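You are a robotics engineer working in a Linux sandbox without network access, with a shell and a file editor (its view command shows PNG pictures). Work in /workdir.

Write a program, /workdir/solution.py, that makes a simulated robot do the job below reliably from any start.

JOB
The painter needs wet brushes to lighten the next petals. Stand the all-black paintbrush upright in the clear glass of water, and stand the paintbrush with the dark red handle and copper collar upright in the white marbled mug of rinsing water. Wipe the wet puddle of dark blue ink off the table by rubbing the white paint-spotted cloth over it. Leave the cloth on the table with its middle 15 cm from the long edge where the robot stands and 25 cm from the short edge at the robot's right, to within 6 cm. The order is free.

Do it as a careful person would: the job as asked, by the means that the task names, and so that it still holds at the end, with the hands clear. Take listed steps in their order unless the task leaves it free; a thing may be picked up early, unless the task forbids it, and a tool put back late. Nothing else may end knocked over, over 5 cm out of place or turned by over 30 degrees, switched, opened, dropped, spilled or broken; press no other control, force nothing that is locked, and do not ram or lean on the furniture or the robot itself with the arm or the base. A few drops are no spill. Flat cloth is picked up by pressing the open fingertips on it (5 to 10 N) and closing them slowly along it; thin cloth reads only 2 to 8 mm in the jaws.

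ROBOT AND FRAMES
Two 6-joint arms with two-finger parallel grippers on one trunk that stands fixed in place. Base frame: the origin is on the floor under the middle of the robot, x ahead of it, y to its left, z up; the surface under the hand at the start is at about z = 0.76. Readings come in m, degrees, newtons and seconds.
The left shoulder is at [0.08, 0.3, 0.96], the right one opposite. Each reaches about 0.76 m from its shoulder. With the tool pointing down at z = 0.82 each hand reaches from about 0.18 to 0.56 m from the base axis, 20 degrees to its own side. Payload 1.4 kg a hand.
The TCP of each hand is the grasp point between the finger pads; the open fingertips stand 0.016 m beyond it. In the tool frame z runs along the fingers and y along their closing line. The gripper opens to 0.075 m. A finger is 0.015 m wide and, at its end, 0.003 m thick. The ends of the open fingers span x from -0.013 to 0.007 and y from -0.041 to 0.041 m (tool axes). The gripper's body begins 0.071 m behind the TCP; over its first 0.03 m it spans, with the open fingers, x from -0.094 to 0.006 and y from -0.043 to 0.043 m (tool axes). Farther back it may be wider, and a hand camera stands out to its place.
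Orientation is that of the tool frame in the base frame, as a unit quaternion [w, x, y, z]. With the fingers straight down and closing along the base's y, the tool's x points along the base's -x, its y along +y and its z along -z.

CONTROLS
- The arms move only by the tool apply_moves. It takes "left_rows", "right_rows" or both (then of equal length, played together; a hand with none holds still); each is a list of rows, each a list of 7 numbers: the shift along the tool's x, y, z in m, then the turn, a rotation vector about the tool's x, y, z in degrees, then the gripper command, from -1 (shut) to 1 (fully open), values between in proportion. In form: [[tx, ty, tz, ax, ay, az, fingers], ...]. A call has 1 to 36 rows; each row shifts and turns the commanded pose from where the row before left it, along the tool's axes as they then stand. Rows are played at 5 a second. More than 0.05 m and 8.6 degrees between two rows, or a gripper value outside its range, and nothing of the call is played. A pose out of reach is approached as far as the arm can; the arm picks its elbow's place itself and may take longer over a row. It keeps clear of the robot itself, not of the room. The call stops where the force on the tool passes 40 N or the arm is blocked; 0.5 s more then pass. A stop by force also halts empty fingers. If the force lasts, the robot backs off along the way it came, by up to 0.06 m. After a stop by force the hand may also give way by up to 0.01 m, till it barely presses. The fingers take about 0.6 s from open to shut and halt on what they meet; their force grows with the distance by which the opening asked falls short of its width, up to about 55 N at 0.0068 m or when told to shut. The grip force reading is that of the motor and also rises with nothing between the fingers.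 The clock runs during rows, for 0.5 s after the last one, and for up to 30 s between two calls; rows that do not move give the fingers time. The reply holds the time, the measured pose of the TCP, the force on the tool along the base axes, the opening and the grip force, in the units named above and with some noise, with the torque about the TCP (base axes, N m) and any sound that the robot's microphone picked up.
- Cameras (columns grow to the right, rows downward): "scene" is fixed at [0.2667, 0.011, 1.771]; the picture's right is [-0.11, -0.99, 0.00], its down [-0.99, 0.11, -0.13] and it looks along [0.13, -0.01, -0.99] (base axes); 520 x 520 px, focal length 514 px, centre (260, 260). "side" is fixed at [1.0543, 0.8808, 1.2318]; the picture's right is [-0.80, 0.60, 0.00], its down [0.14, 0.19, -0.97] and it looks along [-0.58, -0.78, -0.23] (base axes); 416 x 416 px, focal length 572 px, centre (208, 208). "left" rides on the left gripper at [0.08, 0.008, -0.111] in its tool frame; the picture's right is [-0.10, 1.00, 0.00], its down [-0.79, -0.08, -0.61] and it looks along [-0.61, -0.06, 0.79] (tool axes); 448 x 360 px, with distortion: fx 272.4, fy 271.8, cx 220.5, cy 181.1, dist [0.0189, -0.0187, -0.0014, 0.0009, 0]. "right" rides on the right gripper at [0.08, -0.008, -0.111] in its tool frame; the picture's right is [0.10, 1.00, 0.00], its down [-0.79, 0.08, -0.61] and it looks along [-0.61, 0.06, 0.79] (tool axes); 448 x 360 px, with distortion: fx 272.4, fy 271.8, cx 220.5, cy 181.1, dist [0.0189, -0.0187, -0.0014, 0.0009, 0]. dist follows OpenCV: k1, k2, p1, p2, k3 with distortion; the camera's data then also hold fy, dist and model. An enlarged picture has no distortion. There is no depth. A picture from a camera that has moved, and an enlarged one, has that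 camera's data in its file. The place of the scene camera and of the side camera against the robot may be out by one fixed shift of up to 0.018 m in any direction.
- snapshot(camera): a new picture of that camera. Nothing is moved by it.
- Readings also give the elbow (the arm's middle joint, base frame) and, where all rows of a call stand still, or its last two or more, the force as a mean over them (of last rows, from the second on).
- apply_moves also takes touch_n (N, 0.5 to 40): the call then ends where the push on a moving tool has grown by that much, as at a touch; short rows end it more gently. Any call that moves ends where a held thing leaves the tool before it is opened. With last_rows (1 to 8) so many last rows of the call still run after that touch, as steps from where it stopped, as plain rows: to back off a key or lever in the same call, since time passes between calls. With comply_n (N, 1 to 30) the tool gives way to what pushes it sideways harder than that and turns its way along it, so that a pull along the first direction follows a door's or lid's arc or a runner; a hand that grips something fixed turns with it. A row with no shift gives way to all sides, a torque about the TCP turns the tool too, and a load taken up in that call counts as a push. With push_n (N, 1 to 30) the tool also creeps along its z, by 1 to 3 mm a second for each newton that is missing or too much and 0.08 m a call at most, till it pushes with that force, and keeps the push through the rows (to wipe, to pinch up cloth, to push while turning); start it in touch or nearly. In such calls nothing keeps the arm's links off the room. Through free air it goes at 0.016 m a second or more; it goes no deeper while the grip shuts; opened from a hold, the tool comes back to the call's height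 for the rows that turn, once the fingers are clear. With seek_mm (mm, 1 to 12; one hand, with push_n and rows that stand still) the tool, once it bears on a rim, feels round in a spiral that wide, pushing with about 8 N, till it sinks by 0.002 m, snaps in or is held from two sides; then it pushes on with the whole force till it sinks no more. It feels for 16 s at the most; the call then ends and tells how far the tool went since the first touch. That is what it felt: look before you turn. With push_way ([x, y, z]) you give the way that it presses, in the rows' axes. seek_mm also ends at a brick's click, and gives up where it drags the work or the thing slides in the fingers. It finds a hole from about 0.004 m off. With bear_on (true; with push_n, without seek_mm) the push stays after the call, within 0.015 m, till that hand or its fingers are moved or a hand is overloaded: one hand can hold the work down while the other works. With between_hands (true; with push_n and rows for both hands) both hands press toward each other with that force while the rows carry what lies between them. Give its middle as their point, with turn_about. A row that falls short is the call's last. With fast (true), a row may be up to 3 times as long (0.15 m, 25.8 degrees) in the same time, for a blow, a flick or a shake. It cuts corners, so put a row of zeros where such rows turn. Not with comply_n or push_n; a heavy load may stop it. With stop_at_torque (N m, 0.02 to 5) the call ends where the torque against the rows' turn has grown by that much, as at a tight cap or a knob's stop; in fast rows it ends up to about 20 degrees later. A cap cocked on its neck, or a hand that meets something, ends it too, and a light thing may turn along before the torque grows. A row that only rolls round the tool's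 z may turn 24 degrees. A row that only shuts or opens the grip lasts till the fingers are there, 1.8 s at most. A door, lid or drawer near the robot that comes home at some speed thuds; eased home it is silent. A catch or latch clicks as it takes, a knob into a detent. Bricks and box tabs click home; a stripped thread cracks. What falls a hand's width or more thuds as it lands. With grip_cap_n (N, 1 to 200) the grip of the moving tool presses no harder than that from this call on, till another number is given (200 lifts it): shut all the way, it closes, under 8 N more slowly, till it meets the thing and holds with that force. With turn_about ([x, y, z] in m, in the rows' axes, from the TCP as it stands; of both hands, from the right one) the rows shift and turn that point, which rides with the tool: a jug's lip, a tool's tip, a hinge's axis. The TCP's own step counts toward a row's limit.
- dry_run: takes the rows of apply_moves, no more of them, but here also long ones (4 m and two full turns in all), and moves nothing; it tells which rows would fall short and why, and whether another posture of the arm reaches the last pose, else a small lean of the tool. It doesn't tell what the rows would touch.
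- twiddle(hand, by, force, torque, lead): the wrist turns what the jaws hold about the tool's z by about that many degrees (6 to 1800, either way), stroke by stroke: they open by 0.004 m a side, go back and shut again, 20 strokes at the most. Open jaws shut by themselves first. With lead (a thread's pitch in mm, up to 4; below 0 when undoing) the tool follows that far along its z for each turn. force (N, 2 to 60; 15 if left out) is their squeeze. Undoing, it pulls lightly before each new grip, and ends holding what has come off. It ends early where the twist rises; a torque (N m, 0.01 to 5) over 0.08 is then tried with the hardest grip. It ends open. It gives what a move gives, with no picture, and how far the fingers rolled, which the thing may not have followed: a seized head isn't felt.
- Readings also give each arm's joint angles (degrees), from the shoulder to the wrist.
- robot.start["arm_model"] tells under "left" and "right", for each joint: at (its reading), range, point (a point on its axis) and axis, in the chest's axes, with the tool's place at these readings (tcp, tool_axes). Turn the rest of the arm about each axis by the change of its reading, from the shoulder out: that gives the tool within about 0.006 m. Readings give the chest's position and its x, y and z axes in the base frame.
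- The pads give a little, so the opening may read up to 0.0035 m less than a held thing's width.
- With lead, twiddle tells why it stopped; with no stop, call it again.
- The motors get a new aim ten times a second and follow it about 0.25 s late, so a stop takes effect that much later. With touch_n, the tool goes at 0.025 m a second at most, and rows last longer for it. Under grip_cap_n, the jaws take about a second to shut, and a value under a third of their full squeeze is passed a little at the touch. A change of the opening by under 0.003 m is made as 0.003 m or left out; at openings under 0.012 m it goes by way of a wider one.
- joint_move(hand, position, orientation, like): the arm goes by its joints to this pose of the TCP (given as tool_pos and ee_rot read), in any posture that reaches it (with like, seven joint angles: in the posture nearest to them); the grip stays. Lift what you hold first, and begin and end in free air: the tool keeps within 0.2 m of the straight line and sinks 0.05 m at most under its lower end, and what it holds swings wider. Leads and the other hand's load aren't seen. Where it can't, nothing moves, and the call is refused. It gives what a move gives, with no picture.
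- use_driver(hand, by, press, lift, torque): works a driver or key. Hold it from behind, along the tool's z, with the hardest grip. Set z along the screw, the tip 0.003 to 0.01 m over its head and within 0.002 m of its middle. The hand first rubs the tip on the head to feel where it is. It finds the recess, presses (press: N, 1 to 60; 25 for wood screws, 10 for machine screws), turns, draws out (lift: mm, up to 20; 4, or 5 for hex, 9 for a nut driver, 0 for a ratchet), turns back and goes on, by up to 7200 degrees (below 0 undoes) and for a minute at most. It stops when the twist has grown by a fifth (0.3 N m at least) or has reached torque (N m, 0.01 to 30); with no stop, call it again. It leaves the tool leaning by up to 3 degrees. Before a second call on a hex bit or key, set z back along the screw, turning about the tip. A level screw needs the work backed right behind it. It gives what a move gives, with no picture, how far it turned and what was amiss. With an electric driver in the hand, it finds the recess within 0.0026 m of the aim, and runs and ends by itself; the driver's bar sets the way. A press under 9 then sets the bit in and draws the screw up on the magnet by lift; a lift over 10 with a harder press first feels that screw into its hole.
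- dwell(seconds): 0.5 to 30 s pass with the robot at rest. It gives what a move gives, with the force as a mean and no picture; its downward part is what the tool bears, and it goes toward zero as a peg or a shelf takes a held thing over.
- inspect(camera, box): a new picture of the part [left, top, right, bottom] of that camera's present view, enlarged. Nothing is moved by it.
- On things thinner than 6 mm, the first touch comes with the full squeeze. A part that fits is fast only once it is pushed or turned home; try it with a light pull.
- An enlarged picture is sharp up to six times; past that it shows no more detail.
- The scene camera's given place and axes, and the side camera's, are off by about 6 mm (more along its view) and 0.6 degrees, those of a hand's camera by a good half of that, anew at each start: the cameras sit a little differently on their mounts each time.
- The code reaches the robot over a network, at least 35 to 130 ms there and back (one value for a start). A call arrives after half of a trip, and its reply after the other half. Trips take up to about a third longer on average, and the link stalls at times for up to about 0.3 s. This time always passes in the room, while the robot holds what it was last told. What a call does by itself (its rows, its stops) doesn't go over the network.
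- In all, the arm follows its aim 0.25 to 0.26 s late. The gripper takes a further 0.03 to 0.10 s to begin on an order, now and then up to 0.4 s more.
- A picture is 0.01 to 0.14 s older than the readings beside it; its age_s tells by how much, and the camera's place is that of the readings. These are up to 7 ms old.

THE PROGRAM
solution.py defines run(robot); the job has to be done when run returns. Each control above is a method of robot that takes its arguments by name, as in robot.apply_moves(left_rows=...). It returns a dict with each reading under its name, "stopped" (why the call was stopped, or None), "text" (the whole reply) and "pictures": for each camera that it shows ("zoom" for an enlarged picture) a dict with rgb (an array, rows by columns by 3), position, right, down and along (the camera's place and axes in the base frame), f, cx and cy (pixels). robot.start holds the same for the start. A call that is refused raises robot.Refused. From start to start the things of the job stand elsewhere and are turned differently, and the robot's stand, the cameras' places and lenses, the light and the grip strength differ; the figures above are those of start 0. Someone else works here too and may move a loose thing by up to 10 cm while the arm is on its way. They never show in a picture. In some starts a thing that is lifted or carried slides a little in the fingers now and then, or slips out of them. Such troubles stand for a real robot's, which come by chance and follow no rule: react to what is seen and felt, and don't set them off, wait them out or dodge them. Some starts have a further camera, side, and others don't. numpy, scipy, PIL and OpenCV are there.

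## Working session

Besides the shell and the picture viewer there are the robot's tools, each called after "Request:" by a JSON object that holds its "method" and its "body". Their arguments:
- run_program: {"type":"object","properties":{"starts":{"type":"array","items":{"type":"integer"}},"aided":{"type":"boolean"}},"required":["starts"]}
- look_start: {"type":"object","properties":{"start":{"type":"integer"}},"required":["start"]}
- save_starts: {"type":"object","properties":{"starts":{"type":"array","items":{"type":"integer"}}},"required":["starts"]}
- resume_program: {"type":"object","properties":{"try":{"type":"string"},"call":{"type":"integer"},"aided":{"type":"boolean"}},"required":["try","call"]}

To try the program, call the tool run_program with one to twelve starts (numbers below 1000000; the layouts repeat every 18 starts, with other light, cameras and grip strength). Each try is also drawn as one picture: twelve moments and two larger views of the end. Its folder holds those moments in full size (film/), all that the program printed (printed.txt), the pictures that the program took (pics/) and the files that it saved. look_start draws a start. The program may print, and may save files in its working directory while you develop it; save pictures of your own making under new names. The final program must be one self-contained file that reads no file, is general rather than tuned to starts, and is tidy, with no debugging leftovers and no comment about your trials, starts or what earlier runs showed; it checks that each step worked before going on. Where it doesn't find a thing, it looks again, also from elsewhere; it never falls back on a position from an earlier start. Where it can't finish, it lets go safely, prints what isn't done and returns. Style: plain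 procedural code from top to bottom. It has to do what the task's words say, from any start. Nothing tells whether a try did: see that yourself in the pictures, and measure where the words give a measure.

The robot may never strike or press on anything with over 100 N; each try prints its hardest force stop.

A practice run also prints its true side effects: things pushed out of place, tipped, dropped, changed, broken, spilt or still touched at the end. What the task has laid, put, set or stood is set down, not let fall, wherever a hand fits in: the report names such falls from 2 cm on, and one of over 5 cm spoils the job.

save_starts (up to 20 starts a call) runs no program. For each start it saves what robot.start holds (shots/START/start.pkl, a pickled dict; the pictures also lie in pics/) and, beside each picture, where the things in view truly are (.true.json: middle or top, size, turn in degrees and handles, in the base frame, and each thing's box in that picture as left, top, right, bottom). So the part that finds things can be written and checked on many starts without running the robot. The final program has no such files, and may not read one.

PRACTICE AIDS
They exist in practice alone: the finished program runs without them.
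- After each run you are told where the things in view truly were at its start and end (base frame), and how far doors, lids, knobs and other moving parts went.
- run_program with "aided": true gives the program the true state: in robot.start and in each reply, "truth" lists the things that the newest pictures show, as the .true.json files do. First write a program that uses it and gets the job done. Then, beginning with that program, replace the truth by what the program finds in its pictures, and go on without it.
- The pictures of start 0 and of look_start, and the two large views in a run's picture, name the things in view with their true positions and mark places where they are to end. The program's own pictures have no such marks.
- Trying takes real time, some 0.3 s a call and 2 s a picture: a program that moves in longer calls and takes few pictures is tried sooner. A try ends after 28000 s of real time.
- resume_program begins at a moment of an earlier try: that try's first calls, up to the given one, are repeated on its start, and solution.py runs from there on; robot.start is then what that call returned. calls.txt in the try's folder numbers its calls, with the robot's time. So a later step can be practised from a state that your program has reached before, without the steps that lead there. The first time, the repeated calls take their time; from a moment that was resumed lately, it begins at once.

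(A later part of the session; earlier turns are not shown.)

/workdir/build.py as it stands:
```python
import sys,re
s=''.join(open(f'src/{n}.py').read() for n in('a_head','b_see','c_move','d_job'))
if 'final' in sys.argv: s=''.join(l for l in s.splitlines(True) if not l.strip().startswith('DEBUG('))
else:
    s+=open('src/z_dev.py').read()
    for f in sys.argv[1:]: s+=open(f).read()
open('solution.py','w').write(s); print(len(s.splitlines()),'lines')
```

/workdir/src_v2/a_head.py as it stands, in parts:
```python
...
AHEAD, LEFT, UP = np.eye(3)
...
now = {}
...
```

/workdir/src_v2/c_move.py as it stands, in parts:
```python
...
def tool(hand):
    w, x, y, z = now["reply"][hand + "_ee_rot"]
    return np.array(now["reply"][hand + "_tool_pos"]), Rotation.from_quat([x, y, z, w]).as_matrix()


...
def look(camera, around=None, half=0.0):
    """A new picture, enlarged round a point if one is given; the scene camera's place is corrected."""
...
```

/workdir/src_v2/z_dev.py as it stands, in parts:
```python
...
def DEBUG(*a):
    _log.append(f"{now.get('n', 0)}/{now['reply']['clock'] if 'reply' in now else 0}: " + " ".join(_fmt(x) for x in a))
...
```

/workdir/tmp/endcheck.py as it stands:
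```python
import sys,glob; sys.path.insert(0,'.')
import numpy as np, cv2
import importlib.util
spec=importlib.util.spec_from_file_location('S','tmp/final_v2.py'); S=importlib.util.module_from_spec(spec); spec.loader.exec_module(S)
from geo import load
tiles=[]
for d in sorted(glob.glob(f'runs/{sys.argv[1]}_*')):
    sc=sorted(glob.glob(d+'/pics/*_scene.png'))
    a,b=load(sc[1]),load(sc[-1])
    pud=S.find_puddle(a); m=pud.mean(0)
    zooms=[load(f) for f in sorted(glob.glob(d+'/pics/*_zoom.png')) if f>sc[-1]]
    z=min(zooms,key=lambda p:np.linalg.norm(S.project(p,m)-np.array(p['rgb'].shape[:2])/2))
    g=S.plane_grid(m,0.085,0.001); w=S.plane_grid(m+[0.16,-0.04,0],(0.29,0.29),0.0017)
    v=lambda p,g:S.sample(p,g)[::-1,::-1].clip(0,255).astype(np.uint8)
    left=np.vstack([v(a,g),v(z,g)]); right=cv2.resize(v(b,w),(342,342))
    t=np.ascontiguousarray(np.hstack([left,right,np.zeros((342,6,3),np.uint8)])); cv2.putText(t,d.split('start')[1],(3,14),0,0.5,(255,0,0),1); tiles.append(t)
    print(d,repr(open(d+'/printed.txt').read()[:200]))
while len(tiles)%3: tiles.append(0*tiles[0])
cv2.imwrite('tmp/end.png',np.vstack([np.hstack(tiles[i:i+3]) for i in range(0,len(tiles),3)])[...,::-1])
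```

View /workdir/tmp/end.png

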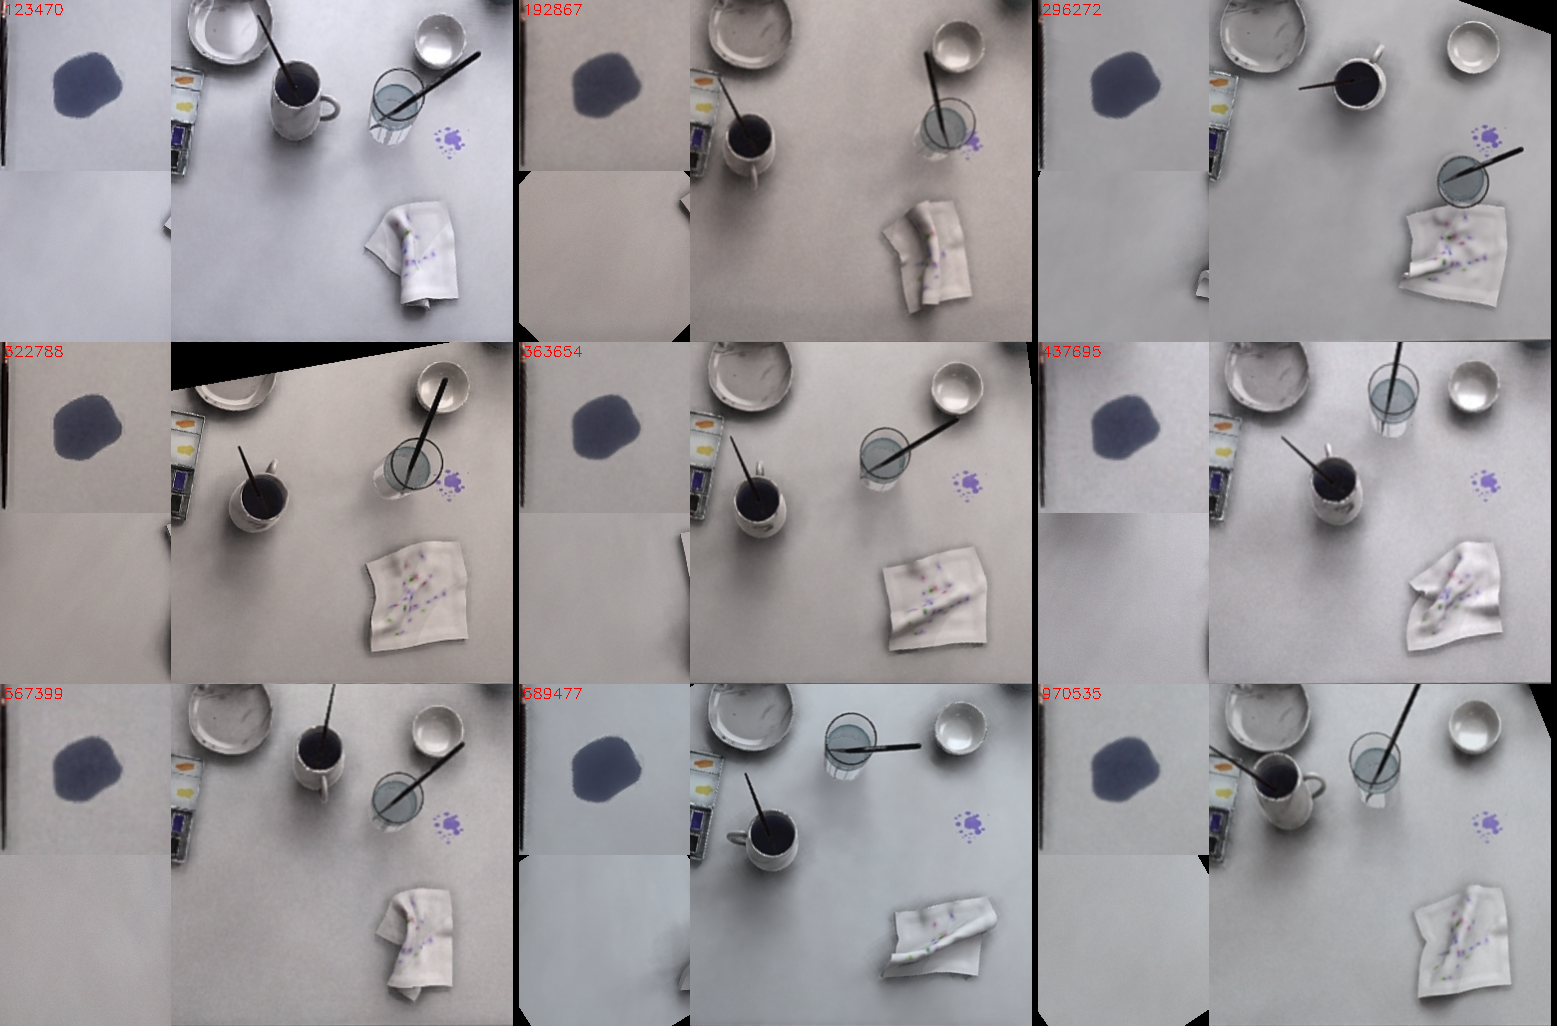

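Request:
{"method": "run_program", "body": {"starts": [271694,836929,836387,632752,257468,263993,110094,114273,355072]}}

```text
start 271694: the program ran to its end; ended at 262 s after 129 calls; force stops 0; side effects: none; picture: runs/031_start271694/film.png
truly, at the start (base frame, m): black round brush middle [0.376, 0.12, 0.764], turned -90.0 degrees; water glass middle [0.66, -0.13, 0.806], turned 169.0 degrees; dark red round brush middle [0.421, 0.05, 0.764], turned -90.0 degrees; marbled mug middle [0.604, 0.06, 0.807], turned 23.0 degrees; blotting cloth middle [0.413, -0.222, 0.763], its own corners [[0.321, -0.143, 0.763], [0.334, -0.31, 0.763], [0.5, -0.299, 0.766], [0.488, -0.133, 0.763]], 100% lying open; white table top [0.775, 0.3, 0.76], turned -90.0 degrees; brush tuft middle [0.476, 0.12, 0.764], turned to -0.0 degrees (shut 0.0, open 75.0); blue grey paint pan middle [0.594, 0.25, 0.766], turned -101.0 degrees; burnt sienna paint pan middle [0.601, 0.288, 0.766], turned -101.0 degrees; lamp black paint pan middle [0.587, 0.212, 0.766], turned -101.0 degrees; sap green paint pan middle [0.608, 0.326, 0.766], turned -101.0 degrees; turquoise paint pan middle [0.616, 0.364, 0.766], turned -101.0 degrees; folding palette middle [0.624, 0.303, 0.766], turned -101.0 degrees; rose paint pan middle [0.632, 0.243, 0.766], turned -101.0 degrees; scarlet paint pan middle [0.64, 0.281, 0.766], turned -101.0 degrees; violet paint pan middle [0.625, 0.205, 0.766], turned -101.0 degrees
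truly, at the end (base frame, m): black round brush middle [0.68, -0.16, 0.859], turned 98.0 degrees; water glass middle [0.66, -0.13, 0.806], turned 169.0 degrees; dark red round brush middle [0.608, 0.076, 0.853], turned 117.0 degrees; marbled mug middle [0.604, 0.06, 0.807], turned 23.0 degrees; blotting cloth middle [0.434, -0.198, 0.766], its own corners [[0.381, -0.099, 0.763], [0.347, -0.263, 0.763], [0.511, -0.281, 0.766], [0.486, -0.118, 0.763]], 86% lying open; white table top [0.775, 0.3, 0.76], turned -90.0 degrees
truly, parts that move: brush tuft turns from 0 (shut) to 75 (open) degrees: -0 at the start, -2.1 to -0 on the way, -2.1 at the end; brush tuft turns from 0 (shut) to 75 (open) degrees: 0 at the start, 0 to 0 on the way, 0 at the end; brush tuft turns from 0 (shut) to 75 (open) degrees: -0 at the start, -0 to -0 on the way, -0 at the end; brush tuft turns from 0 (shut) to 75 (open) degrees: 0 at the start, 0 to 0 on the way, 0 at the end; brush tuft turns from 0 (shut) to 75 (open) degrees: -0 at the start, -0 to -0 on the way, -0 at the end; brush tuft turns from 0 (shut) to 75 (open) degrees: -0 at the start, -0 to -0 on the way, -0 at the end; brush tuft turns from 0 (shut) to 75 (open) degrees: 0.1 at the start, 0.1 to 0.1 on the way, 0.1 at the end; brush tuft turns from 0 (shut) to 75 (open) degrees: 0.1 at the start, 0.1 to 0.1 on the way, 0.1 at the end

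start 836929: the program ran to its end; ended at 235 s after 128 calls; force stops 0; side effects: none; picture: runs/031_start836929/film.png
truly, at the start (base frame, m): black round brush middle [0.326, 0.07, 0.764], turned -90.0 degrees; water glass middle [0.552, -0.212, 0.806], turned -65.0 degrees; dark red round brush middle [0.371, 0.0, 0.764], turned -90.0 degrees; marbled mug middle [0.604, 0.023, 0.807], turned -80.0 degrees; blotting cloth middle [0.363, -0.272, 0.763], its own corners [[0.271, -0.193, 0.763], [0.284, -0.36, 0.763], [0.45, -0.349, 0.766], [0.438, -0.183, 0.763]], 100% lying open; white table top [0.725, 0.25, 0.76], turned -90.0 degrees; sap green paint pan middle [0.558, 0.276, 0.766], turned -101.0 degrees; burnt sienna paint pan middle [0.551, 0.238, 0.766], turned -101.0 degrees; turquoise paint pan middle [0.566, 0.314, 0.766], turned -101.0 degrees; blue grey paint pan middle [0.544, 0.2, 0.766], turned -101.0 degrees; ultramarine paint pan middle [0.573, 0.351, 0.766], turned -101.0 degrees; folding palette middle [0.574, 0.253, 0.766], turned -101.0 degrees; lamp black paint pan middle [0.537, 0.162, 0.766], turned -101.0 degrees; orange paint pan middle [0.597, 0.269, 0.766], turned -101.0 degrees; scarlet paint pan middle [0.59, 0.231, 0.766], turned -101.0 degrees; yellow ochre paint pan middle [0.604, 0.306, 0.766], turned -101.0 degrees
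truly, at the end (base frame, m): black round brush middle [0.587, -0.222, 0.859], turned 127.0 degrees; water glass middle [0.552, -0.212, 0.806], turned -65.0 degrees; dark red round brush middle [0.629, 0.037, 0.853], turned 99.0 degrees; marbled mug middle [0.604, 0.023, 0.807], turned -80.0 degrees; blotting cloth middle [0.381, -0.259, 0.766], its own corners [[0.295, -0.186, 0.763], [0.318, -0.349, 0.764], [0.474, -0.311, 0.765], [0.432, -0.171, 0.763]], 85% lying open; white table top [0.725, 0.25, 0.76], turned -90.0 degrees; eraser middle [0.58, 0.52, 0.766], turned -20.0 degrees; graphite pencil middle [0.59, 0.595, 0.764], turned 4.0 degrees
truly, parts that move: brush tuft turns from 0 (shut) to 75 (open) degrees: 0 at the start, -0.1 to 0 on the way, -0.1 at the end; brush tuft turns from 0 (shut) to 75 (open) degrees: 0 at the start, 0 to 0 on the way, 0 at the end; brush tuft turns from 0 (shut) to 75 (open) degrees: -0 at the start, -0 to -0 on the way, -0 at the end; brush tuft turns from 0 (shut) to 75 (open) degrees: 0 at the start, 0 to 0 on the way, -0 at the end; brush tuft turns from 0 (shut) to 75 (open) degrees: -0 at the start, -0 to -0 on the way, -0 at the end; brush tuft turns from 0 (shut) to 75 (open) degrees: -0.1 at the start, -0.1 to -0.1 on the way, -0.1 at the end; brush tuft turns from 0 (shut) to 75 (open) degrees: -0.1 at the start, -0.1 to -0.1 on the way, -0.1 at the end; brush tuft turns from 0 (shut) to 75 (open) degrees: -0.1 at the start, -0.1 to -0.1 on the way, -0.1 at the end

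start 836387: the program ran to its end; ended at 261 s after 136 calls; force stops 0; side effects: none; picture: runs/031_start836387/film.png
truly, at the start (base frame, m): black round brush middle [0.376, 0.12, 0.764], turned -90.0 degrees; water glass middle [0.544, -0.072, 0.806], turned 112.0 degrees; dark red round brush middle [0.421, 0.05, 0.764], turned -90.0 degrees; marbled mug middle [0.623, 0.042, 0.807], turned 179.0 degrees; blotting cloth middle [0.413, -0.222, 0.763], its own corners [[0.321, -0.143, 0.763], [0.334, -0.31, 0.763], [0.5, -0.299, 0.766], [0.488, -0.133, 0.763]], 100% lying open; brush tuft middle [0.476, 0.12, 0.764], turned to -0.0 degrees (shut 0.0, open 75.0); blue grey paint pan middle [0.594, 0.25, 0.766], turned -101.0 degrees; burnt sienna paint pan middle [0.601, 0.288, 0.766], turned -101.0 degrees; lamp black paint pan middle [0.587, 0.212, 0.766], turned -101.0 degrees; sap green paint pan middle [0.608, 0.326, 0.766], turned -101.0 degrees; turquoise paint pan middle [0.616, 0.364, 0.766], turned -101.0 degrees; folding palette middle [0.624, 0.303, 0.766], turned -101.0 degrees; rose paint pan middle [0.632, 0.243, 0.766], turned -101.0 degrees; scarlet paint pan middle [0.64, 0.281, 0.766], turned -101.0 degrees; ultramarine paint pan middle [0.623, 0.401, 0.766], turned -101.0 degrees; violet paint pan middle [0.625, 0.205, 0.766], turned -101.0 degrees
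truly, at the end (base frame, m): black round brush middle [0.554, -0.038, 0.859], turned 74.0 degrees; water glass middle [0.544, -0.072, 0.806], turned 112.0 degrees; dark red round brush middle [0.649, 0.069, 0.854], turned 132.0 degrees; marbled mug middle [0.623, 0.042, 0.807], turned 179.0 degrees; blotting cloth middle [0.43, -0.186, 0.77], its own corners [[0.364, -0.096, 0.766], [0.373, -0.259, 0.763], [0.517, -0.253, 0.767], [0.473, -0.108, 0.763]], 70% lying open
truly, parts that move: brush tuft turns from 0 (shut) to 75 (open) degrees: -0 at the start, -0 to 0.1 on the way, 0.1 at the end; brush tuft turns from 0 (shut) to 75 (open) degrees: 0 at the start, 0 to 0 on the way, 0 at the end; brush tuft turns from 0 (shut) to 75 (open) degrees: -0 at the start, -0 to -0 on the way, -0 at the end; brush tuft turns from 0 (shut) to 75 (open) degrees: -0 at the start, -0 to -0 on the way, -0 at the end; brush tuft turns from 0 (shut) to 75 (open) degrees: -0 at the start, -0 to -0 on the way, -0 at the end; brush tuft turns from 0 (shut) to 75 (open) degrees: -0.1 at the start, -0.1 to -0.1 on the way, -0.1 at the end; brush tuft turns from 0 (shut) to 75 (open) degrees: 0.1 at the start, 0.1 to 0.1 on the way, 0.1 at the end; brush tuft turns from 0 (shut) to 75 (open) degrees: 0.1 at the start, 0.1 to 0.1 on the way, 0.1 at the end

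start 632752: the program ran to its end; ended at 231 s after 129 calls; force stops 0; side effects: none; picture: runs/031_start632752/film.png
truly, at the start (base frame, m): black round brush middle [0.326, 0.12, 0.764], turned -90.0 degrees; water glass middle [0.548, -0.187, 0.806], turned 134.0 degrees; dark red round brush middle [0.371, 0.05, 0.764], turned -90.0 degrees; marbled mug middle [0.592, 0.019, 0.807], turned -40.0 degrees; blotting cloth middle [0.363, -0.222, 0.763], its own corners [[0.271, -0.143, 0.763], [0.284, -0.31, 0.763], [0.45, -0.299, 0.766], [0.438, -0.133, 0.763]], 100% lying open; white table top [0.725, 0.3, 0.76], turned -90.0 degrees; burnt sienna paint pan middle [0.551, 0.288, 0.766], turned -101.0 degrees; blue grey paint pan middle [0.544, 0.25, 0.766], turned -101.0 degrees; sap green paint pan middle [0.558, 0.326, 0.766], turned -101.0 degrees; lamp black paint pan middle [0.537, 0.212, 0.766], turned -101.0 degrees; folding palette middle [0.574, 0.303, 0.766], turned -101.0 degrees; turquoise paint pan middle [0.566, 0.364, 0.766], turned -101.0 degrees; brush tuft middle [0.426, 0.12, 0.764], turned to -0.0 degrees (shut 0.0, open 75.0); scarlet paint pan middle [0.59, 0.281, 0.766], turned -101.0 degrees; rose paint pan middle [0.582, 0.243, 0.766], turned -101.0 degrees; orange paint pan middle [0.597, 0.319, 0.766], turned -101.0 degrees
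truly, at the end (base frame, m): black round brush middle [0.583, -0.195, 0.858], turned 101.0 degrees; water glass middle [0.548, -0.187, 0.806], turned 134.0 degrees; dark red round brush middle [0.607, 0.023, 0.85], turned 119.0 degrees; marbled mug middle [0.592, 0.019, 0.807], turned -40.0 degrees; blotting cloth middle [0.376, -0.2, 0.767], its own corners [[0.286, -0.211, 0.764], [0.321, -0.286, 0.763], [0.478, -0.232, 0.766], [0.375, -0.114, 0.763]], 73% lying open; white table top [0.725, 0.3, 0.76], turned -90.0 degrees; eraser middle [0.58, 0.57, 0.766], turned -20.0 degrees
truly, parts that move: brush tuft turns from 0 (shut) to 75 (open) degrees: -0 at the start, -0 to -0 on the way, -0 at the end; brush tuft turns from 0 (shut) to 75 (open) degrees: 0 at the start, 0 to 0 on the way, 0 at the end; brush tuft turns from 0 (shut) to 75 (open) degrees: -0 at the start, -0 to -0 on the way, -0 at the end; brush tuft turns from 0 (shut) to 75 (open) degrees: 0 at the start, 0 to 0 on the way, 0 at the end; brush tuft turns from 0 (shut) to 75 (open) degrees: -0 at the start, -0 to -0 on the way, -0 at the end; brush tuft turns from 0 (shut) to 75 (open) degrees: -0 at the start, -0.1 to -0 on the way, -0.1 at the end; brush tuft turns from 0 (shut) to 75 (open) degrees: -0.1 at the start, -0.1 to -0.1 on the way, -0.1 at the end; brush tuft turns from 0 (shut) to 75 (open) degrees: -0.1 at the start, -0.1 to -0.1 on the way, -0.1 at the end

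start 257468: the program ran to its end; ended at 243 s after 137 calls; force stops 0; side effects: none; picture: runs/031_start257468/film.png
truly, at the start (base frame, m): black round brush middle [0.326, 0.12, 0.764], turned -90.0 degrees; water glass middle [0.668, -0.065, 0.806], turned -85.0 degrees; dark red round brush middle [0.371, 0.05, 0.764], turned -90.0 degrees; marbled mug middle [0.555, 0.07, 0.807], turned -39.0 degrees; blotting cloth middle [0.363, -0.222, 0.763], its own corners [[0.271, -0.143, 0.763], [0.284, -0.31, 0.763], [0.45, -0.299, 0.766], [0.438, -0.133, 0.763]], 100% lying open; white table top [0.725, 0.3, 0.76], turned -90.0 degrees; burnt sienna paint pan middle [0.551, 0.288, 0.766], turned -101.0 degrees; blue grey paint pan middle [0.544, 0.25, 0.766], turned -101.0 degrees; sap green paint pan middle [0.558, 0.326, 0.766], turned -101.0 degrees; lamp black paint pan middle [0.537, 0.212, 0.766], turned -101.0 degrees; folding palette middle [0.574, 0.303, 0.766], turned -101.0 degrees; turquoise paint pan middle [0.566, 0.364, 0.766], turned -101.0 degrees; brush tuft middle [0.426, 0.12, 0.764], turned to -0.0 degrees (shut 0.0, open 75.0); scarlet paint pan middle [0.59, 0.281, 0.766], turned -101.0 degrees; rose paint pan middle [0.582, 0.243, 0.766], turned -101.0 degrees; orange paint pan middle [0.597, 0.319, 0.766], turned -101.0 degrees
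truly, at the end (base frame, m): black round brush middle [0.702, -0.054, 0.858], turned 108.0 degrees; water glass middle [0.668, -0.065, 0.806], turned -85.0 degrees; dark red round brush middle [0.557, 0.106, 0.853], turned 121.0 degrees; marbled mug middle [0.555, 0.07, 0.807], turned -41.0 degrees; blotting cloth middle [0.383, -0.194, 0.769], its own corners [[0.331, -0.093, 0.763], [0.311, -0.257, 0.763], [0.472, -0.266, 0.763], [0.422, -0.131, 0.763]], 72% lying open; white table top [0.725, 0.3, 0.76], turned -90.0 degrees; eraser middle [0.58, 0.57, 0.766], turned -20.0 degrees; graphite pencil middle [0.59, 0.645, 0.764], turned 4.0 degrees; ultramarine paint pan middle [0.573, 0.401, 0.766], turned -101.0 degrees
truly, parts that move: brush tuft turns from 0 (shut) to 75 (open) degrees: -0 at the start, -0.1 to 39.8 on the way, 0.9 at the end; brush tuft turns from 0 (shut) to 75 (open) degrees: 0 at the start, 0 to 0 on the way, 0 at the end; brush tuft turns from 0 (shut) to 75 (open) degrees: -0 at the start, -0 to -0 on the way, -0 at the end; brush tuft turns from 0 (shut) to 75 (open) degrees: -0 at the start, -0 to -0 on the way, 0 at the end; brush tuft turns from 0 (shut) to 75 (open) degrees: -0 at the start, -0 to -0 on the way, -0 at the end; brush tuft turns from 0 (shut) to 75 (open) degrees: 0.1 at the start, 0.1 to 0.1 on the way, 0.1 at the end; brush tuft turns from 0 (shut) to 75 (open) degrees: 0.1 at the start, 0.1 to 0.1 on the way, 0.1 at the end; brush tuft turns from 0 (shut) to 75 (open) degrees: 0.1 at the start, 0.1 to 0.1 on the way, 0.1 at the end

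start 263993: the program ran to its end; ended at 288 s after 162 calls; force stops 0; side effects: none; picture: runs/031_start263993/film.png
truly, at the start (base frame, m): black round brush middle [0.276, 0.07, 0.764], turned -90.0 degrees; water glass middle [0.51, -0.159, 0.806], turned -172.0 degrees; dark red round brush middle [0.321, 0.0, 0.764], turned -90.0 degrees; marbled mug middle [0.493, 0.022, 0.807], turned 112.0 degrees; blotting cloth middle [0.313, -0.272, 0.763], its own corners [[0.221, -0.193, 0.763], [0.234, -0.36, 0.763], [0.4, -0.349, 0.766], [0.388, -0.183, 0.763]], 100% lying open; white table top [0.675, 0.25, 0.76], turned -90.0 degrees; sap green paint pan middle [0.508, 0.276, 0.766], turned -101.0 degrees; turquoise paint pan middle [0.516, 0.314, 0.766], turned -101.0 degrees; burnt sienna paint pan middle [0.501, 0.238, 0.766], turned -101.0 degrees; ultramarine paint pan middle [0.523, 0.351, 0.766], turned -101.0 degrees; folding palette middle [0.524, 0.253, 0.766], turned -101.0 degrees; blue grey paint pan middle [0.494, 0.2, 0.766], turned -101.0 degrees; orange paint pan middle [0.547, 0.269, 0.766], turned -101.0 degrees; yellow ochre paint pan middle [0.554, 0.306, 0.766], turned -101.0 degrees; scarlet paint pan middle [0.54, 0.231, 0.766], turned -101.0 degrees; lamp black paint pan middle [0.487, 0.162, 0.766], turned -101.0 degrees
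truly, at the end (base frame, m): black round brush middle [0.544, -0.17, 0.858], turned 95.0 degrees; water glass middle [0.51, -0.159, 0.806], turned -171.0 degrees; dark red round brush middle [0.521, 0.025, 0.853], turned 118.0 degrees; marbled mug middle [0.493, 0.022, 0.807], turned 112.0 degrees; blotting cloth middle [0.328, -0.228, 0.767], its own corners [[0.224, -0.18, 0.763], [0.262, -0.279, 0.763], [0.421, -0.296, 0.766], [0.377, -0.143, 0.763]], 77% lying open; white table top [0.675, 0.25, 0.76], turned -90.0 degrees; eraser middle [0.53, 0.52, 0.766], turned -20.0 degrees
truly, parts that move: brush tuft turns from 0 (shut) to 75 (open) degrees: 0 at the start, -0.1 to 0.2 on the way, -0 at the end; brush tuft turns from 0 (shut) to 75 (open) degrees: 0 at the start, 0 to 0 on the way, 0 at the end; brush tuft turns from 0 (shut) to 75 (open) degrees: -0 at the start, -0 to -0 on the way, -0 at the end; brush tuft turns from 0 (shut) to 75 (open) degrees: 0 at the start, 0 to 0 on the way, 0 at the end; brush tuft turns from 0 (shut) to 75 (open) degrees: 0 at the start, 0 to 0 on the way, 0 at the end; brush tuft turns from 0 (shut) to 75 (open) degrees: -0 at the start, -0 to -0 on the way, -0 at the end; palette lid turns from 0 (shut) to 180 (open) degrees: 180 at the start, 180 to 180 on the way, 180 at the end; brush tuft turns from 0 (shut) to 75 (open) degrees: -0 at the start, -0 to -0 on the way, -0 at the end

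start 110094: the program ran to its end; ended at 381 s after 187 calls; force stops 0; side effects: none; picture: runs/031_start110094/film.png
truly, at the start (base frame, m): black round brush middle [0.276, 0.12, 0.764], turned -90.0 degrees; water glass middle [0.603, -0.114, 0.806], turned -146.0 degrees; dark red round brush middle [0.321, 0.05, 0.764], turned -90.0 degrees; marbled mug middle [0.543, 0.094, 0.807], turned -152.0 degrees; blotting cloth middle [0.313, -0.222, 0.763], its own corners [[0.221, -0.143, 0.763], [0.234, -0.31, 0.763], [0.4, -0.299, 0.766], [0.388, -0.133, 0.763]], 100% lying open; white table top [0.675, 0.3, 0.76], turned -90.0 degrees; burnt sienna paint pan middle [0.501, 0.288, 0.766], turned -101.0 degrees; blue grey paint pan middle [0.494, 0.25, 0.766], turned -101.0 degrees; sap green paint pan middle [0.508, 0.326, 0.766], turned -101.0 degrees; lamp black paint pan middle [0.487, 0.212, 0.766], turned -101.0 degrees; folding palette middle [0.524, 0.303, 0.766], turned -101.0 degrees; turquoise paint pan middle [0.516, 0.364, 0.766], turned -101.0 degrees; scarlet paint pan middle [0.54, 0.281, 0.766], turned -101.0 degrees; rose paint pan middle [0.532, 0.243, 0.766], turned -101.0 degrees; orange paint pan middle [0.547, 0.319, 0.766], turned -101.0 degrees; violet paint pan middle [0.525, 0.205, 0.766], turned -101.0 degrees
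truly, at the end (base frame, m): black round brush middle [0.276, 0.12, 0.764], turned -90.0 degrees; water glass middle [0.603, -0.114, 0.806], turned -146.0 degrees; dark red round brush middle [0.585, 0.103, 0.853], turned 118.0 degrees; marbled mug middle [0.543, 0.094, 0.807], turned -152.0 degrees; blotting cloth middle [0.331, -0.202, 0.767], its own corners [[0.232, -0.151, 0.763], [0.274, -0.293, 0.763], [0.423, -0.257, 0.767], [0.377, -0.117, 0.763]], 83% lying open; white table top [0.675, 0.3, 0.76], turned -90.0 degrees; ultramarine paint pan middle [0.523, 0.401, 0.766], turned -101.0 degrees; turquoise paint pan middle [0.516, 0.364, 0.766], turned -101.0 degrees; sap green paint pan middle [0.508, 0.326, 0.766], turned -101.0 degrees; lemon yellow paint pan middle [0.561, 0.394, 0.766], turned -101.0 degrees; yellow ochre paint pan middle [0.554, 0.356, 0.766], turned -101.0 degrees; burnt sienna paint pan middle [0.501, 0.288, 0.766], turned -101.0 degrees
truly, parts that move: brush tuft turns from 0 (shut) to 75 (open) degrees: -0 at the start, -0 to -0 on the way, -0 at the end; brush tuft turns from 0 (shut) to 75 (open) degrees: 0 at the start, 0 to 0 on the way, 0 at the end; brush tuft turns from 0 (shut) to 75 (open) degrees: -0 at the start, -0 to -0 on the way, -0 at the end; brush tuft turns from 0 (shut) to 75 (open) degrees: -0 at the start, -0 to -0 on the way, -0 at the end; brush tuft turns from 0 (shut) to 75 (open) degrees: -0 at the start, -0 to -0 on the way, -0 at the end; brush tuft turns from 0 (shut) to 75 (open) degrees: -0 at the start, -0 to -0 on the way, -0 at the end; brush tuft turns from 0 (shut) to 75 (open) degrees: -0 at the start, -0 to -0 on the way, -0 at the end; palette lid turns from 0 (shut) to 180 (open) degrees: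 180 at the start, 180 to 180 on the way, 180 at the end
the jaws didn't close on the black brush
the jaws didn't close on the black brush
the jaws didn't close on the black brush
the jaws didn't close on the black brush
the jaws didn't close on the black brush
the jaws didn't close on the black brush
Not done: standing the black brush in the glass

start 114273: the program ran to its end; ended at 250 s after 132 calls; force stops 0; side effects: none; picture: runs/031_start114273/film.png
truly, at the start (base frame, m): black round brush middle [0.326, 0.12, 0.764], turned -90.0 degrees; water glass middle [0.51, -0.13, 0.806], turned -175.0 degrees; dark red round brush middle [0.371, 0.05, 0.764], turned -90.0 degrees; marbled mug middle [0.597, 0.097, 0.807], turned 88.0 degrees; blotting cloth middle [0.363, -0.222, 0.763], its own corners [[0.271, -0.143, 0.763], [0.284, -0.31, 0.763], [0.45, -0.299, 0.766], [0.438, -0.133, 0.763]], 100% lying open; white table top [0.725, 0.3, 0.76], turned -90.0 degrees; burnt sienna paint pan middle [0.551, 0.288, 0.766], turned -101.0 degrees; blue grey paint pan middle [0.544, 0.25, 0.766], turned -101.0 degrees; sap green paint pan middle [0.558, 0.326, 0.766], turned -101.0 degrees; lamp black paint pan middle [0.537, 0.212, 0.766], turned -101.0 degrees; folding palette middle [0.574, 0.303, 0.766], turned -101.0 degrees; turquoise paint pan middle [0.566, 0.364, 0.766], turned -101.0 degrees; brush tuft middle [0.426, 0.12, 0.764], turned to -0.0 degrees (shut 0.0, open 75.0); scarlet paint pan middle [0.59, 0.281, 0.766], turned -101.0 degrees; rose paint pan middle [0.582, 0.243, 0.766], turned -101.0 degrees; orange paint pan middle [0.597, 0.319, 0.766], turned -101.0 degrees
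truly, at the end (base frame, m): black round brush middle [0.546, -0.133, 0.859], turned 128.0 degrees; water glass middle [0.51, -0.13, 0.806], turned -175.0 degrees; dark red round brush middle [0.625, 0.081, 0.853], turned 113.0 degrees; marbled mug middle [0.598, 0.097, 0.807], turned 88.0 degrees; blotting cloth middle [0.384, -0.196, 0.766], its own corners [[0.308, -0.113, 0.764], [0.312, -0.28, 0.763], [0.477, -0.262, 0.766], [0.426, -0.105, 0.763]], 90% lying open; white table top [0.725, 0.3, 0.76], turned -90.0 degrees; eraser middle [0.58, 0.57, 0.766], turned -20.0 degrees; ultramarine paint pan middle [0.573, 0.401, 0.766], turned -101.0 degrees
truly, parts that move: brush tuft turns from 0 (shut) to 75 (open) degrees: -0 at the start, -0.1 to -0 on the way, -0 at the end; brush tuft turns from 0 (shut) to 75 (open) degrees: 0 at the start, 0 to 0 on the way, 0 at the end; brush tuft turns from 0 (shut) to 75 (open) degrees: -0 at the start, -0 to -0 on the way, -0 at the end; brush tuft turns from 0 (shut) to 75 (open) degrees: 0 at the start, 0 to 0 on the way, 0 at the end; brush tuft turns from 0 (shut) to 75 (open) degrees: -0 at the start, -0 to -0 on the way, -0 at the end; brush tuft turns from 0 (shut) to 75 (open) degrees: -0 at the start, -0 to -0 on the way, -0 at the end; palette lid turns from 0 (shut) to 180 (open) degrees: 180 at the start, 180 to 180 on the way, 180 at the end; brush tuft turns from 0 (shut) to 75 (open) degrees: -0.1 at the start, -0.1 to -0.1 on the way, -0.1 at the end

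start 355072: the program ran to its end; ended at 270 s after 143 calls; force stops 0; side effects: none; picture: runs/031_start355072/film.png
truly, at the start (base frame, m): black round brush middle [0.326, 0.17, 0.764], turned -90.0 degrees; water glass middle [0.597, -0.078, 0.806], turned 112.0 degrees; dark red round brush middle [0.371, 0.1, 0.764], turned -90.0 degrees; marbled mug middle [0.531, 0.137, 0.807], turned 73.0 degrees; blotting cloth middle [0.363, -0.172, 0.763], its own corners [[0.271, -0.093, 0.763], [0.284, -0.26, 0.763], [0.45, -0.249, 0.766], [0.438, -0.083, 0.763]], 100% lying open; white table top [0.725, 0.35, 0.76], turned -90.0 degrees; brush tuft middle [0.426, 0.17, 0.764], turned to -0.0 degrees (shut 0.0, open 75.0); lamp black paint pan middle [0.537, 0.262, 0.766], turned -101.0 degrees; blue grey paint pan middle [0.544, 0.3, 0.766], turned -101.0 degrees; burnt sienna paint pan middle [0.551, 0.338, 0.766], turned -101.0 degrees; sap green paint pan middle [0.558, 0.376, 0.766], turned -101.0 degrees; violet paint pan middle [0.575, 0.255, 0.766], turned -101.0 degrees; rose paint pan middle [0.582, 0.293, 0.766], turned -101.0 degrees; folding palette middle [0.574, 0.353, 0.766], turned -101.0 degrees; scarlet paint pan middle [0.59, 0.331, 0.766], turned -101.0 degrees; turquoise paint pan middle [0.566, 0.414, 0.766], turned -101.0 degrees
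truly, at the end (base frame, m): black round brush middle [0.603, -0.114, 0.86], turned -168.0 degrees; water glass middle [0.597, -0.078, 0.806], turned 112.0 degrees; dark red round brush middle [0.534, 0.149, 0.852], turned 142.0 degrees; marbled mug middle [0.531, 0.137, 0.807], turned 73.0 degrees; blotting cloth middle [0.381, -0.149, 0.766], its own corners [[0.283, -0.076, 0.763], [0.327, -0.237, 0.763], [0.463, -0.225, 0.765], [0.44, -0.07, 0.763]], 88% lying open; white table top [0.725, 0.35, 0.76], turned -90.0 degrees; ultramarine paint pan middle [0.573, 0.451, 0.766], turned -101.0 degrees; turquoise paint pan middle [0.566, 0.414, 0.766], turned -101.0 degrees; sap green paint pan middle [0.558, 0.376, 0.766], turned -101.0 degrees
truly, parts that move: brush tuft turns from 0 (shut) to 75 (open) degrees: -0 at the start, -1.2 to -0 on the way, -1.2 at the end; brush tuft turns from 0 (shut) to 75 (open) degrees: 0 at the start, 0 to 0 on the way, 0 at the end; brush tuft turns from 0 (shut) to 75 (open) degrees: -0 at the start, -0 to -0 on the way, -0 at the end; brush tuft turns from 0 (shut) to 75 (open) degrees: -0 at the start, -0 to -0 on the way, -0 at the end; brush tuft turns from 0 (shut) to 75 (open) degrees: -0.1 at the start, -0.1 to -0.1 on the way, -0.1 at the end; brush tuft turns from 0 (shut) to 75 (open) degrees: -0 at the start, -0 to -0 on the way, -0 at the end; brush tuft turns from 0 (shut) to 75 (open) degrees: 0 at the start, 0 to 0 on the way, 0 at the end; brush tuft turns from 0 (shut) to 75 (open) degrees: 0.1 at the start, 0.1 to 0.1 on the way, 0.1 at the end
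```

```bash
cd /workdir && python3 tmp/endcheck.py 031; cut -c1-260 runs/031_start110094/calls.txt | sed -n 92,122p; ls runs/031_start110094/pics | grep png | tr '\n' ' '
```

```text
runs/031_start110094 "the jaws didn't close on the black brush\nthe jaws didn't close on the black brush\nthe jaws didn't close on the black brush\nthe jaws didn't close on the black brush\nthe jaws didn't close on the black b"
runs/031_start114273 ''
runs/031_start257468 ''
runs/031_start263993 ''
runs/031_start271694 ''
runs/031_start355072 ''
runs/031_start632752 ''
runs/031_start836387 ''
runs/031_start836929 ''
92 176.6 s apply_moves
93 178.1 s apply_moves
94 182.5 s apply_moves
95 183.6 s apply_moves
96 184.7 s dwell
97 186.2 s apply_moves
98 187.6 s apply_moves
99 195.4 s apply_moves
100 197.6 s apply_moves
101 197.6 s snapshot
102 200.2 s inspect
103 208.6 s apply_moves
104 210.8 s apply_moves
105 210.8 s snapshot
106 212.1 s apply_moves
107 212.1 s snapshot
108 212.9 s apply_moves
109 214.0 s apply_moves
110 218.2 s apply_moves
111 219.3 s apply_moves
112 220.4 s dwell
113 222.1 s apply_moves
114 223.4 s apply_moves
115 231.4 s apply_moves
116 233.6 s apply_moves
117 233.6 s snapshot
118 236.3 s inspect
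119 244.4 s apply_moves
120 246.6 s apply_moves
121 246.6 s snapshot
122 248.2 s apply_moves
000_left.png 000_right.png 000_scene.png 000_side.png 010_scene.png 013_right.png 019_scene.png 021_scene.png 022_zoom.png 023_zoom.png 027_right.png 029_right.png 040_zoom.png 043_zoom.png 047_zoom.png 065_scene.png 066_zoom.png 067_zoom.png 068_zoom.png 069_zoom.png 070_zoom.png 071_zoom.png 072_zoom.png 076_zoom.png 101_scene.png 102_zoom.png 103_zoom.png 107_right.png 111_right.png 123_scene.png 124_zoom.png 128_right.png 130_right.png 142_scene.png 143_zoom.png 147_right.png 149_right.png 160_scene.png 161_zoom.png 164_right.png 167_right.png 178_scene.png 179_zoom.png 182_right.png 184_right.png 196_scene.png 197_zoom.png 200_right.png 203_right.png 214_scene.png 215_zoom.png 216_zoom.png 217_zoom.png 218_zoom.png 219_zoom.png 
```

View /workdir/runs/031_start110094/film.png

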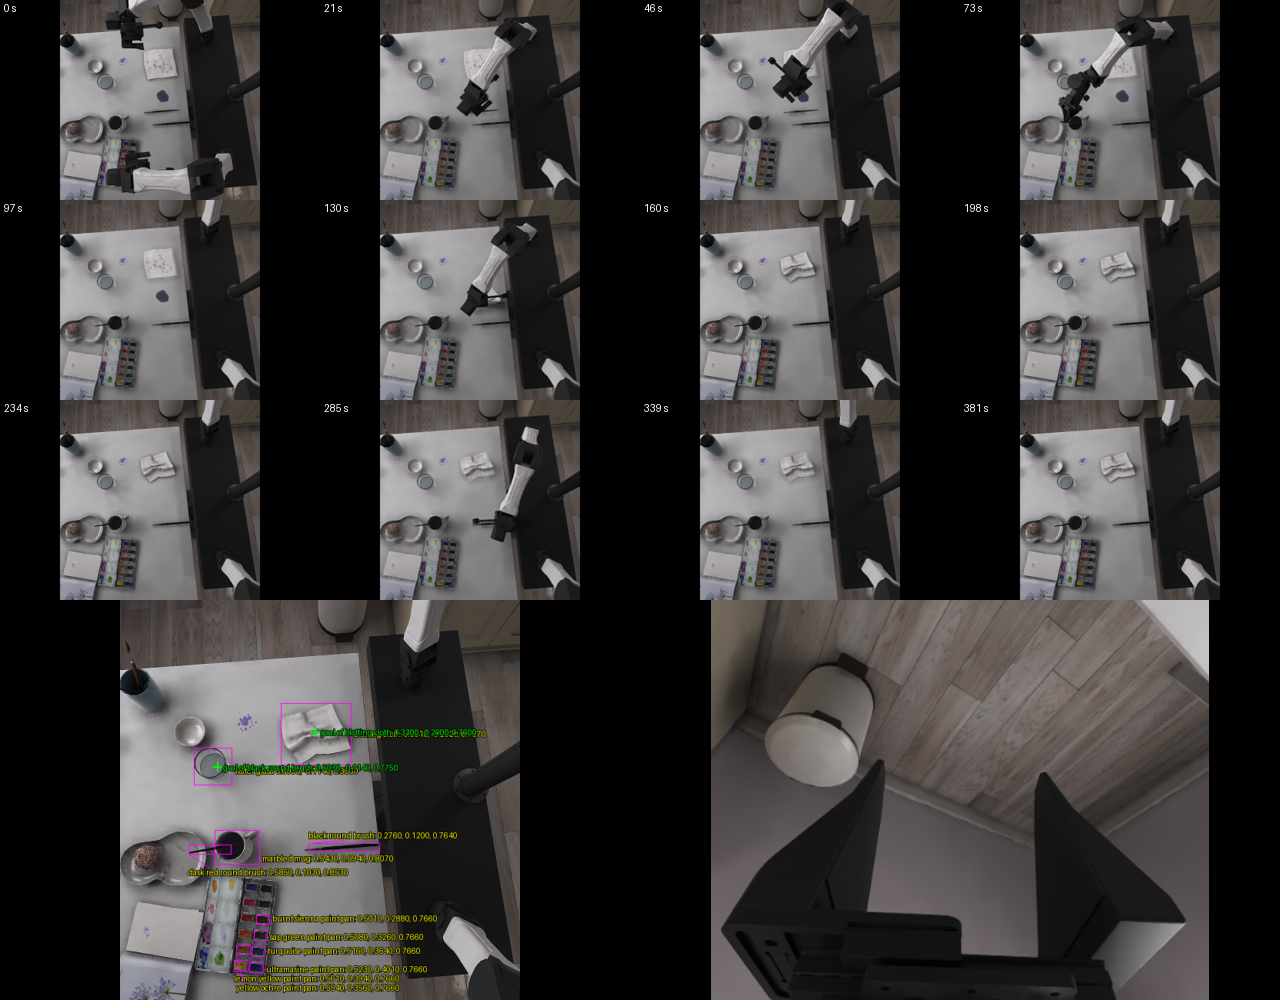

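View /workdir/tmp/end.png

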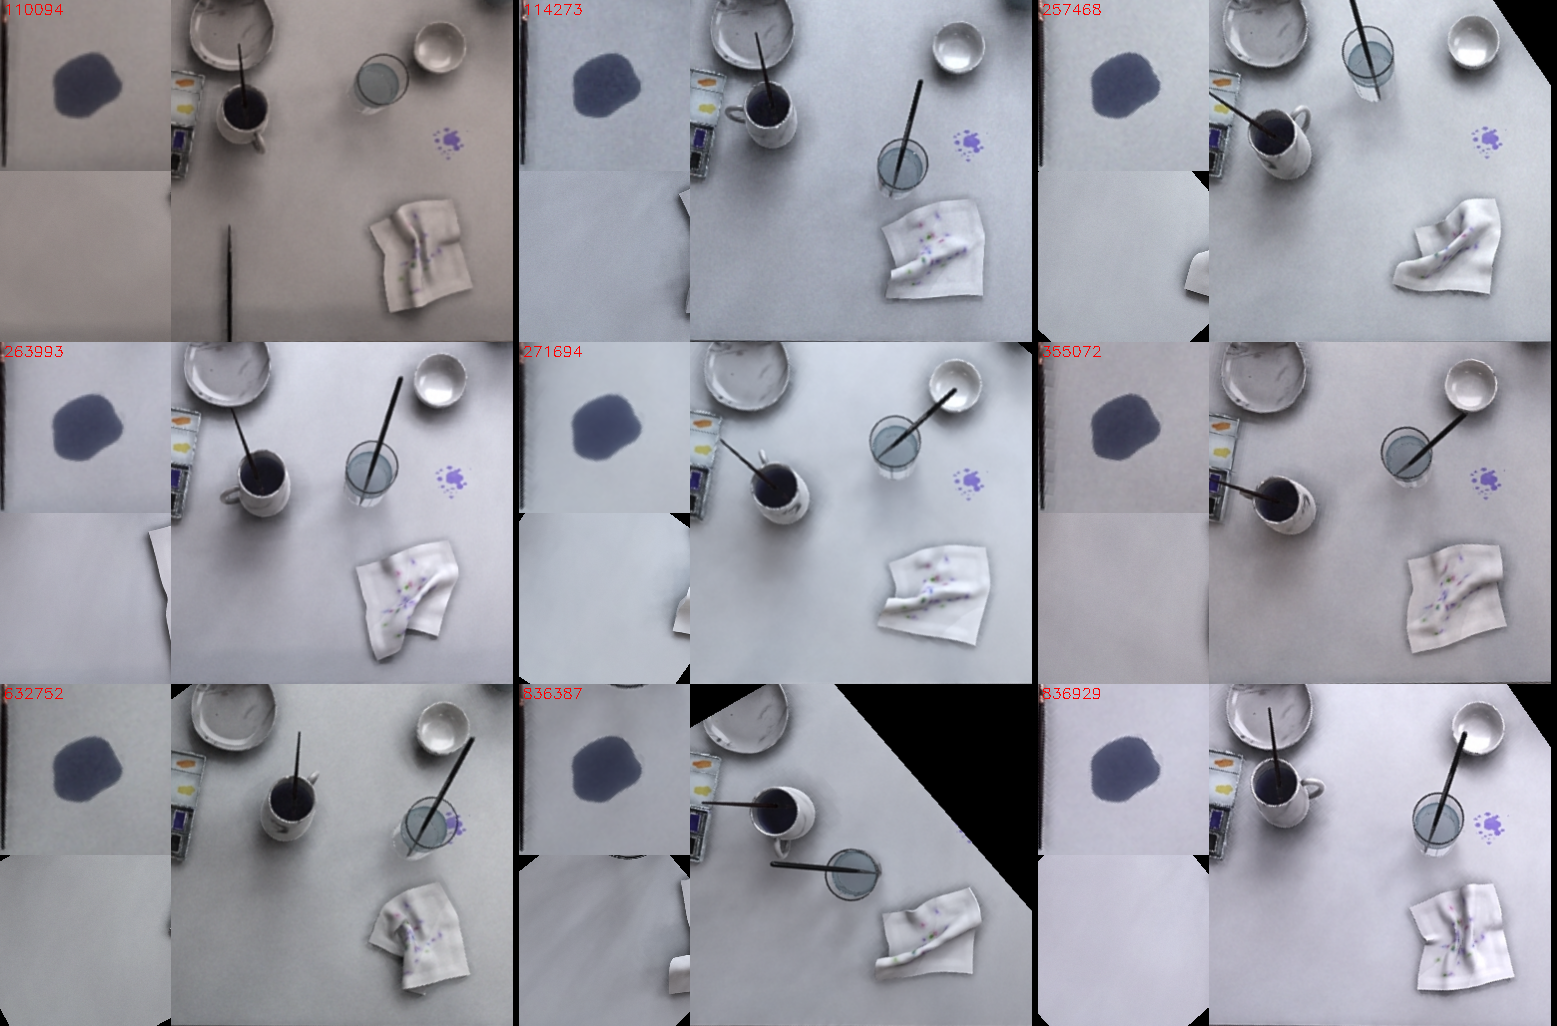

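```bash
cd /workdir && cat > tmp/hook_black.py <<'E'


JOBS = {k: JOBS[k] for k in ("puddle", "black")}
MOST_TRIES = 1
_stay = stay
def stay(hand, rows, grip=None, **options):
    _stay(hand, rows, grip, **options)
    if options.get("grip_cap_n") == 30:
        P, R = tool(hand)
        DEBUG("AT GRIP", P, R, now["reply"][hand + "_ft_torque"])
        look("scene", P, 0.15); look(hand)
        if "side" in now["robot"].start["pictures"]:
            look("side"); look("side", P + 0.05 * UP, 0.15)
E
python3 build.py tmp/hook_black.py; grep -h -A60 "pick plan black" runs/*_start{6,24,42,5,23,41,15,33,51}/log.txt 2>/dev/null | grep "pick plan black\|r 14 (push_n)" | cut -c1-150
```

```text
1281 lines
181/311.8: pick plan black [0.697 0.03324 0.764] -27 4.42e+03 4.43e+03 left -45 24 0.05 put_in_cup
74/147.2: pick plan black [0.184 0.123 0.764] -1 7 24.5 right -7 -12 0.08 put_in_cup
81/161.7:   . r 14 (push_n) [0.262 0.123 0.782] (1.9 0.2 5.1) 0.038 [65 54 0 69 60 78 -108] 
238/518.4: pick plan black [0.181 0.06532 0.764] -0.5 3.16 33.4 right -9.5 -12 0.08 put_in_cup
251/547.0: pick plan black [0.181 0.06532 0.764] -0.5 3.16 33.4 right -9.5 -12 0.08 put_in_cup
261/573.1: pick plan black [0.181 0.06532 0.764] -0.5 3.16 33.4 right -9.5 -12 0.08 put_in_cup
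272/599.8: pick plan black [0.181 0.06532 0.764] -0.5 3.16 33.4 right -9.5 -12 0.08 put_in_cup
283/626.7: pick plan black [0.181 0.06532 0.764] -0.5 3.16 33.4 right -9.5 -12 0.08 put_in_cup
296/655.2: pick plan black [0.181 0.06532 0.764] -0.5 3.16 33.4 right -9.5 -12 0.08 put_in_cup
76/157.2: pick plan black [0.18 0.0658 0.764] -0.5 3.19 33.8 right -9.5 -12 0.08 put_in_cup
84/172.4:   . r 14 (push_n) [0.281 0.0646 0.778] (1.3 0.3 5.1) 0.0376 [60 45 0 88 51 78 -111] 
102/172.8: pick plan black [0.181 0.06579 0.764] -0.5 3.13 35.7 right -9.5 -12 0.08 put_in_cup
109/187.5:   . r 14 (push_n) [0.282 0.0649 0.778] (1.8 0.5 4.8) 0.038 [60 46 0 87 52 79 -111] 
122/222.2: pick plan black [0.61 -0.075 0.764] 45 393 395 right 63 24 0.05 put_in_cup
125/225.2: pick plan black [0.61 -0.075 0.764] 45 393 395 right 63 24 0.05 put_in_cup
128/228.3: pick plan black [0.61 -0.075 0.764] 45 393 395 right 63 24 0.05 put_in_cup
131/231.3: pick plan black [0.61 -0.075 0.764] 45 393 395 right 63 24 0.05 put_in_cup
134/234.4: pick plan black [0.61 -0.075 0.764] 45 393 395 right 63 24 0.05 put_in_cup
79/160.7: pick plan black [0.175 0.079 0.764] 0 3.67 33 right -9 -12 0.08 put_in_cup
88/176.8:   . r 14 (push_n) [0.26 0.0815 0.778] (0.7 0.6 3.9) 0.038 [63 45 0 88 49 78 -108] 
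86/154.4: pick plan black [0.175 0.079 0.764] 0 3.67 44.1 right -9 -12 0.08 put_in_cup
93/169.1:   . r 14 (push_n) [0.26 0.0774 0.778] (1.1 -0.1 4.9) 0.0377 [63 46 0 87 51 79 -108] 
61/94.0: pick plan black [0.175 0.079 0.764] 0 3.67 48.7 right 180 12 0.08 lay_brush_down
67/107.2:   . r 14 (push_n) [0.273 0.0804 0.78] (3.6 2.9 5) 0.0369 [53 61 0 62 64 80 52] 
88/149.7: pick plan black [0.343 0.02982 0.764] 122 0.435 2.31 right 119 12 0.05 put_in_cup
96/161.4:   . r 14 (push_n) [0.322 0.0699 0.781] (-0.3 -1.5 5.1) 0.0369 [45 45 0 92 39 78 106] 
128/245.5: pick plan black [0.176 0.079 0.764] 0 3.61 43.6 right -9 -12 0.08 put_in_cup
135/260.1:   . r 14 (push_n) [0.26 0.0781 0.778] (1.4 0 5.5) 0.038 [63 45 0 87 51 78 -108] 
146/285.4: pick plan black [0.19 0.09207 0.764] -7.5 2.15 23.5 right -7.5 -12 0.065 put_in_cup
153/300.4:   . r 14 (push_n) [0.253 0.0827 0.778] (0.6 -1.3 5.9) 0.0364 [64 46 0 86 52 79 -108] 
```

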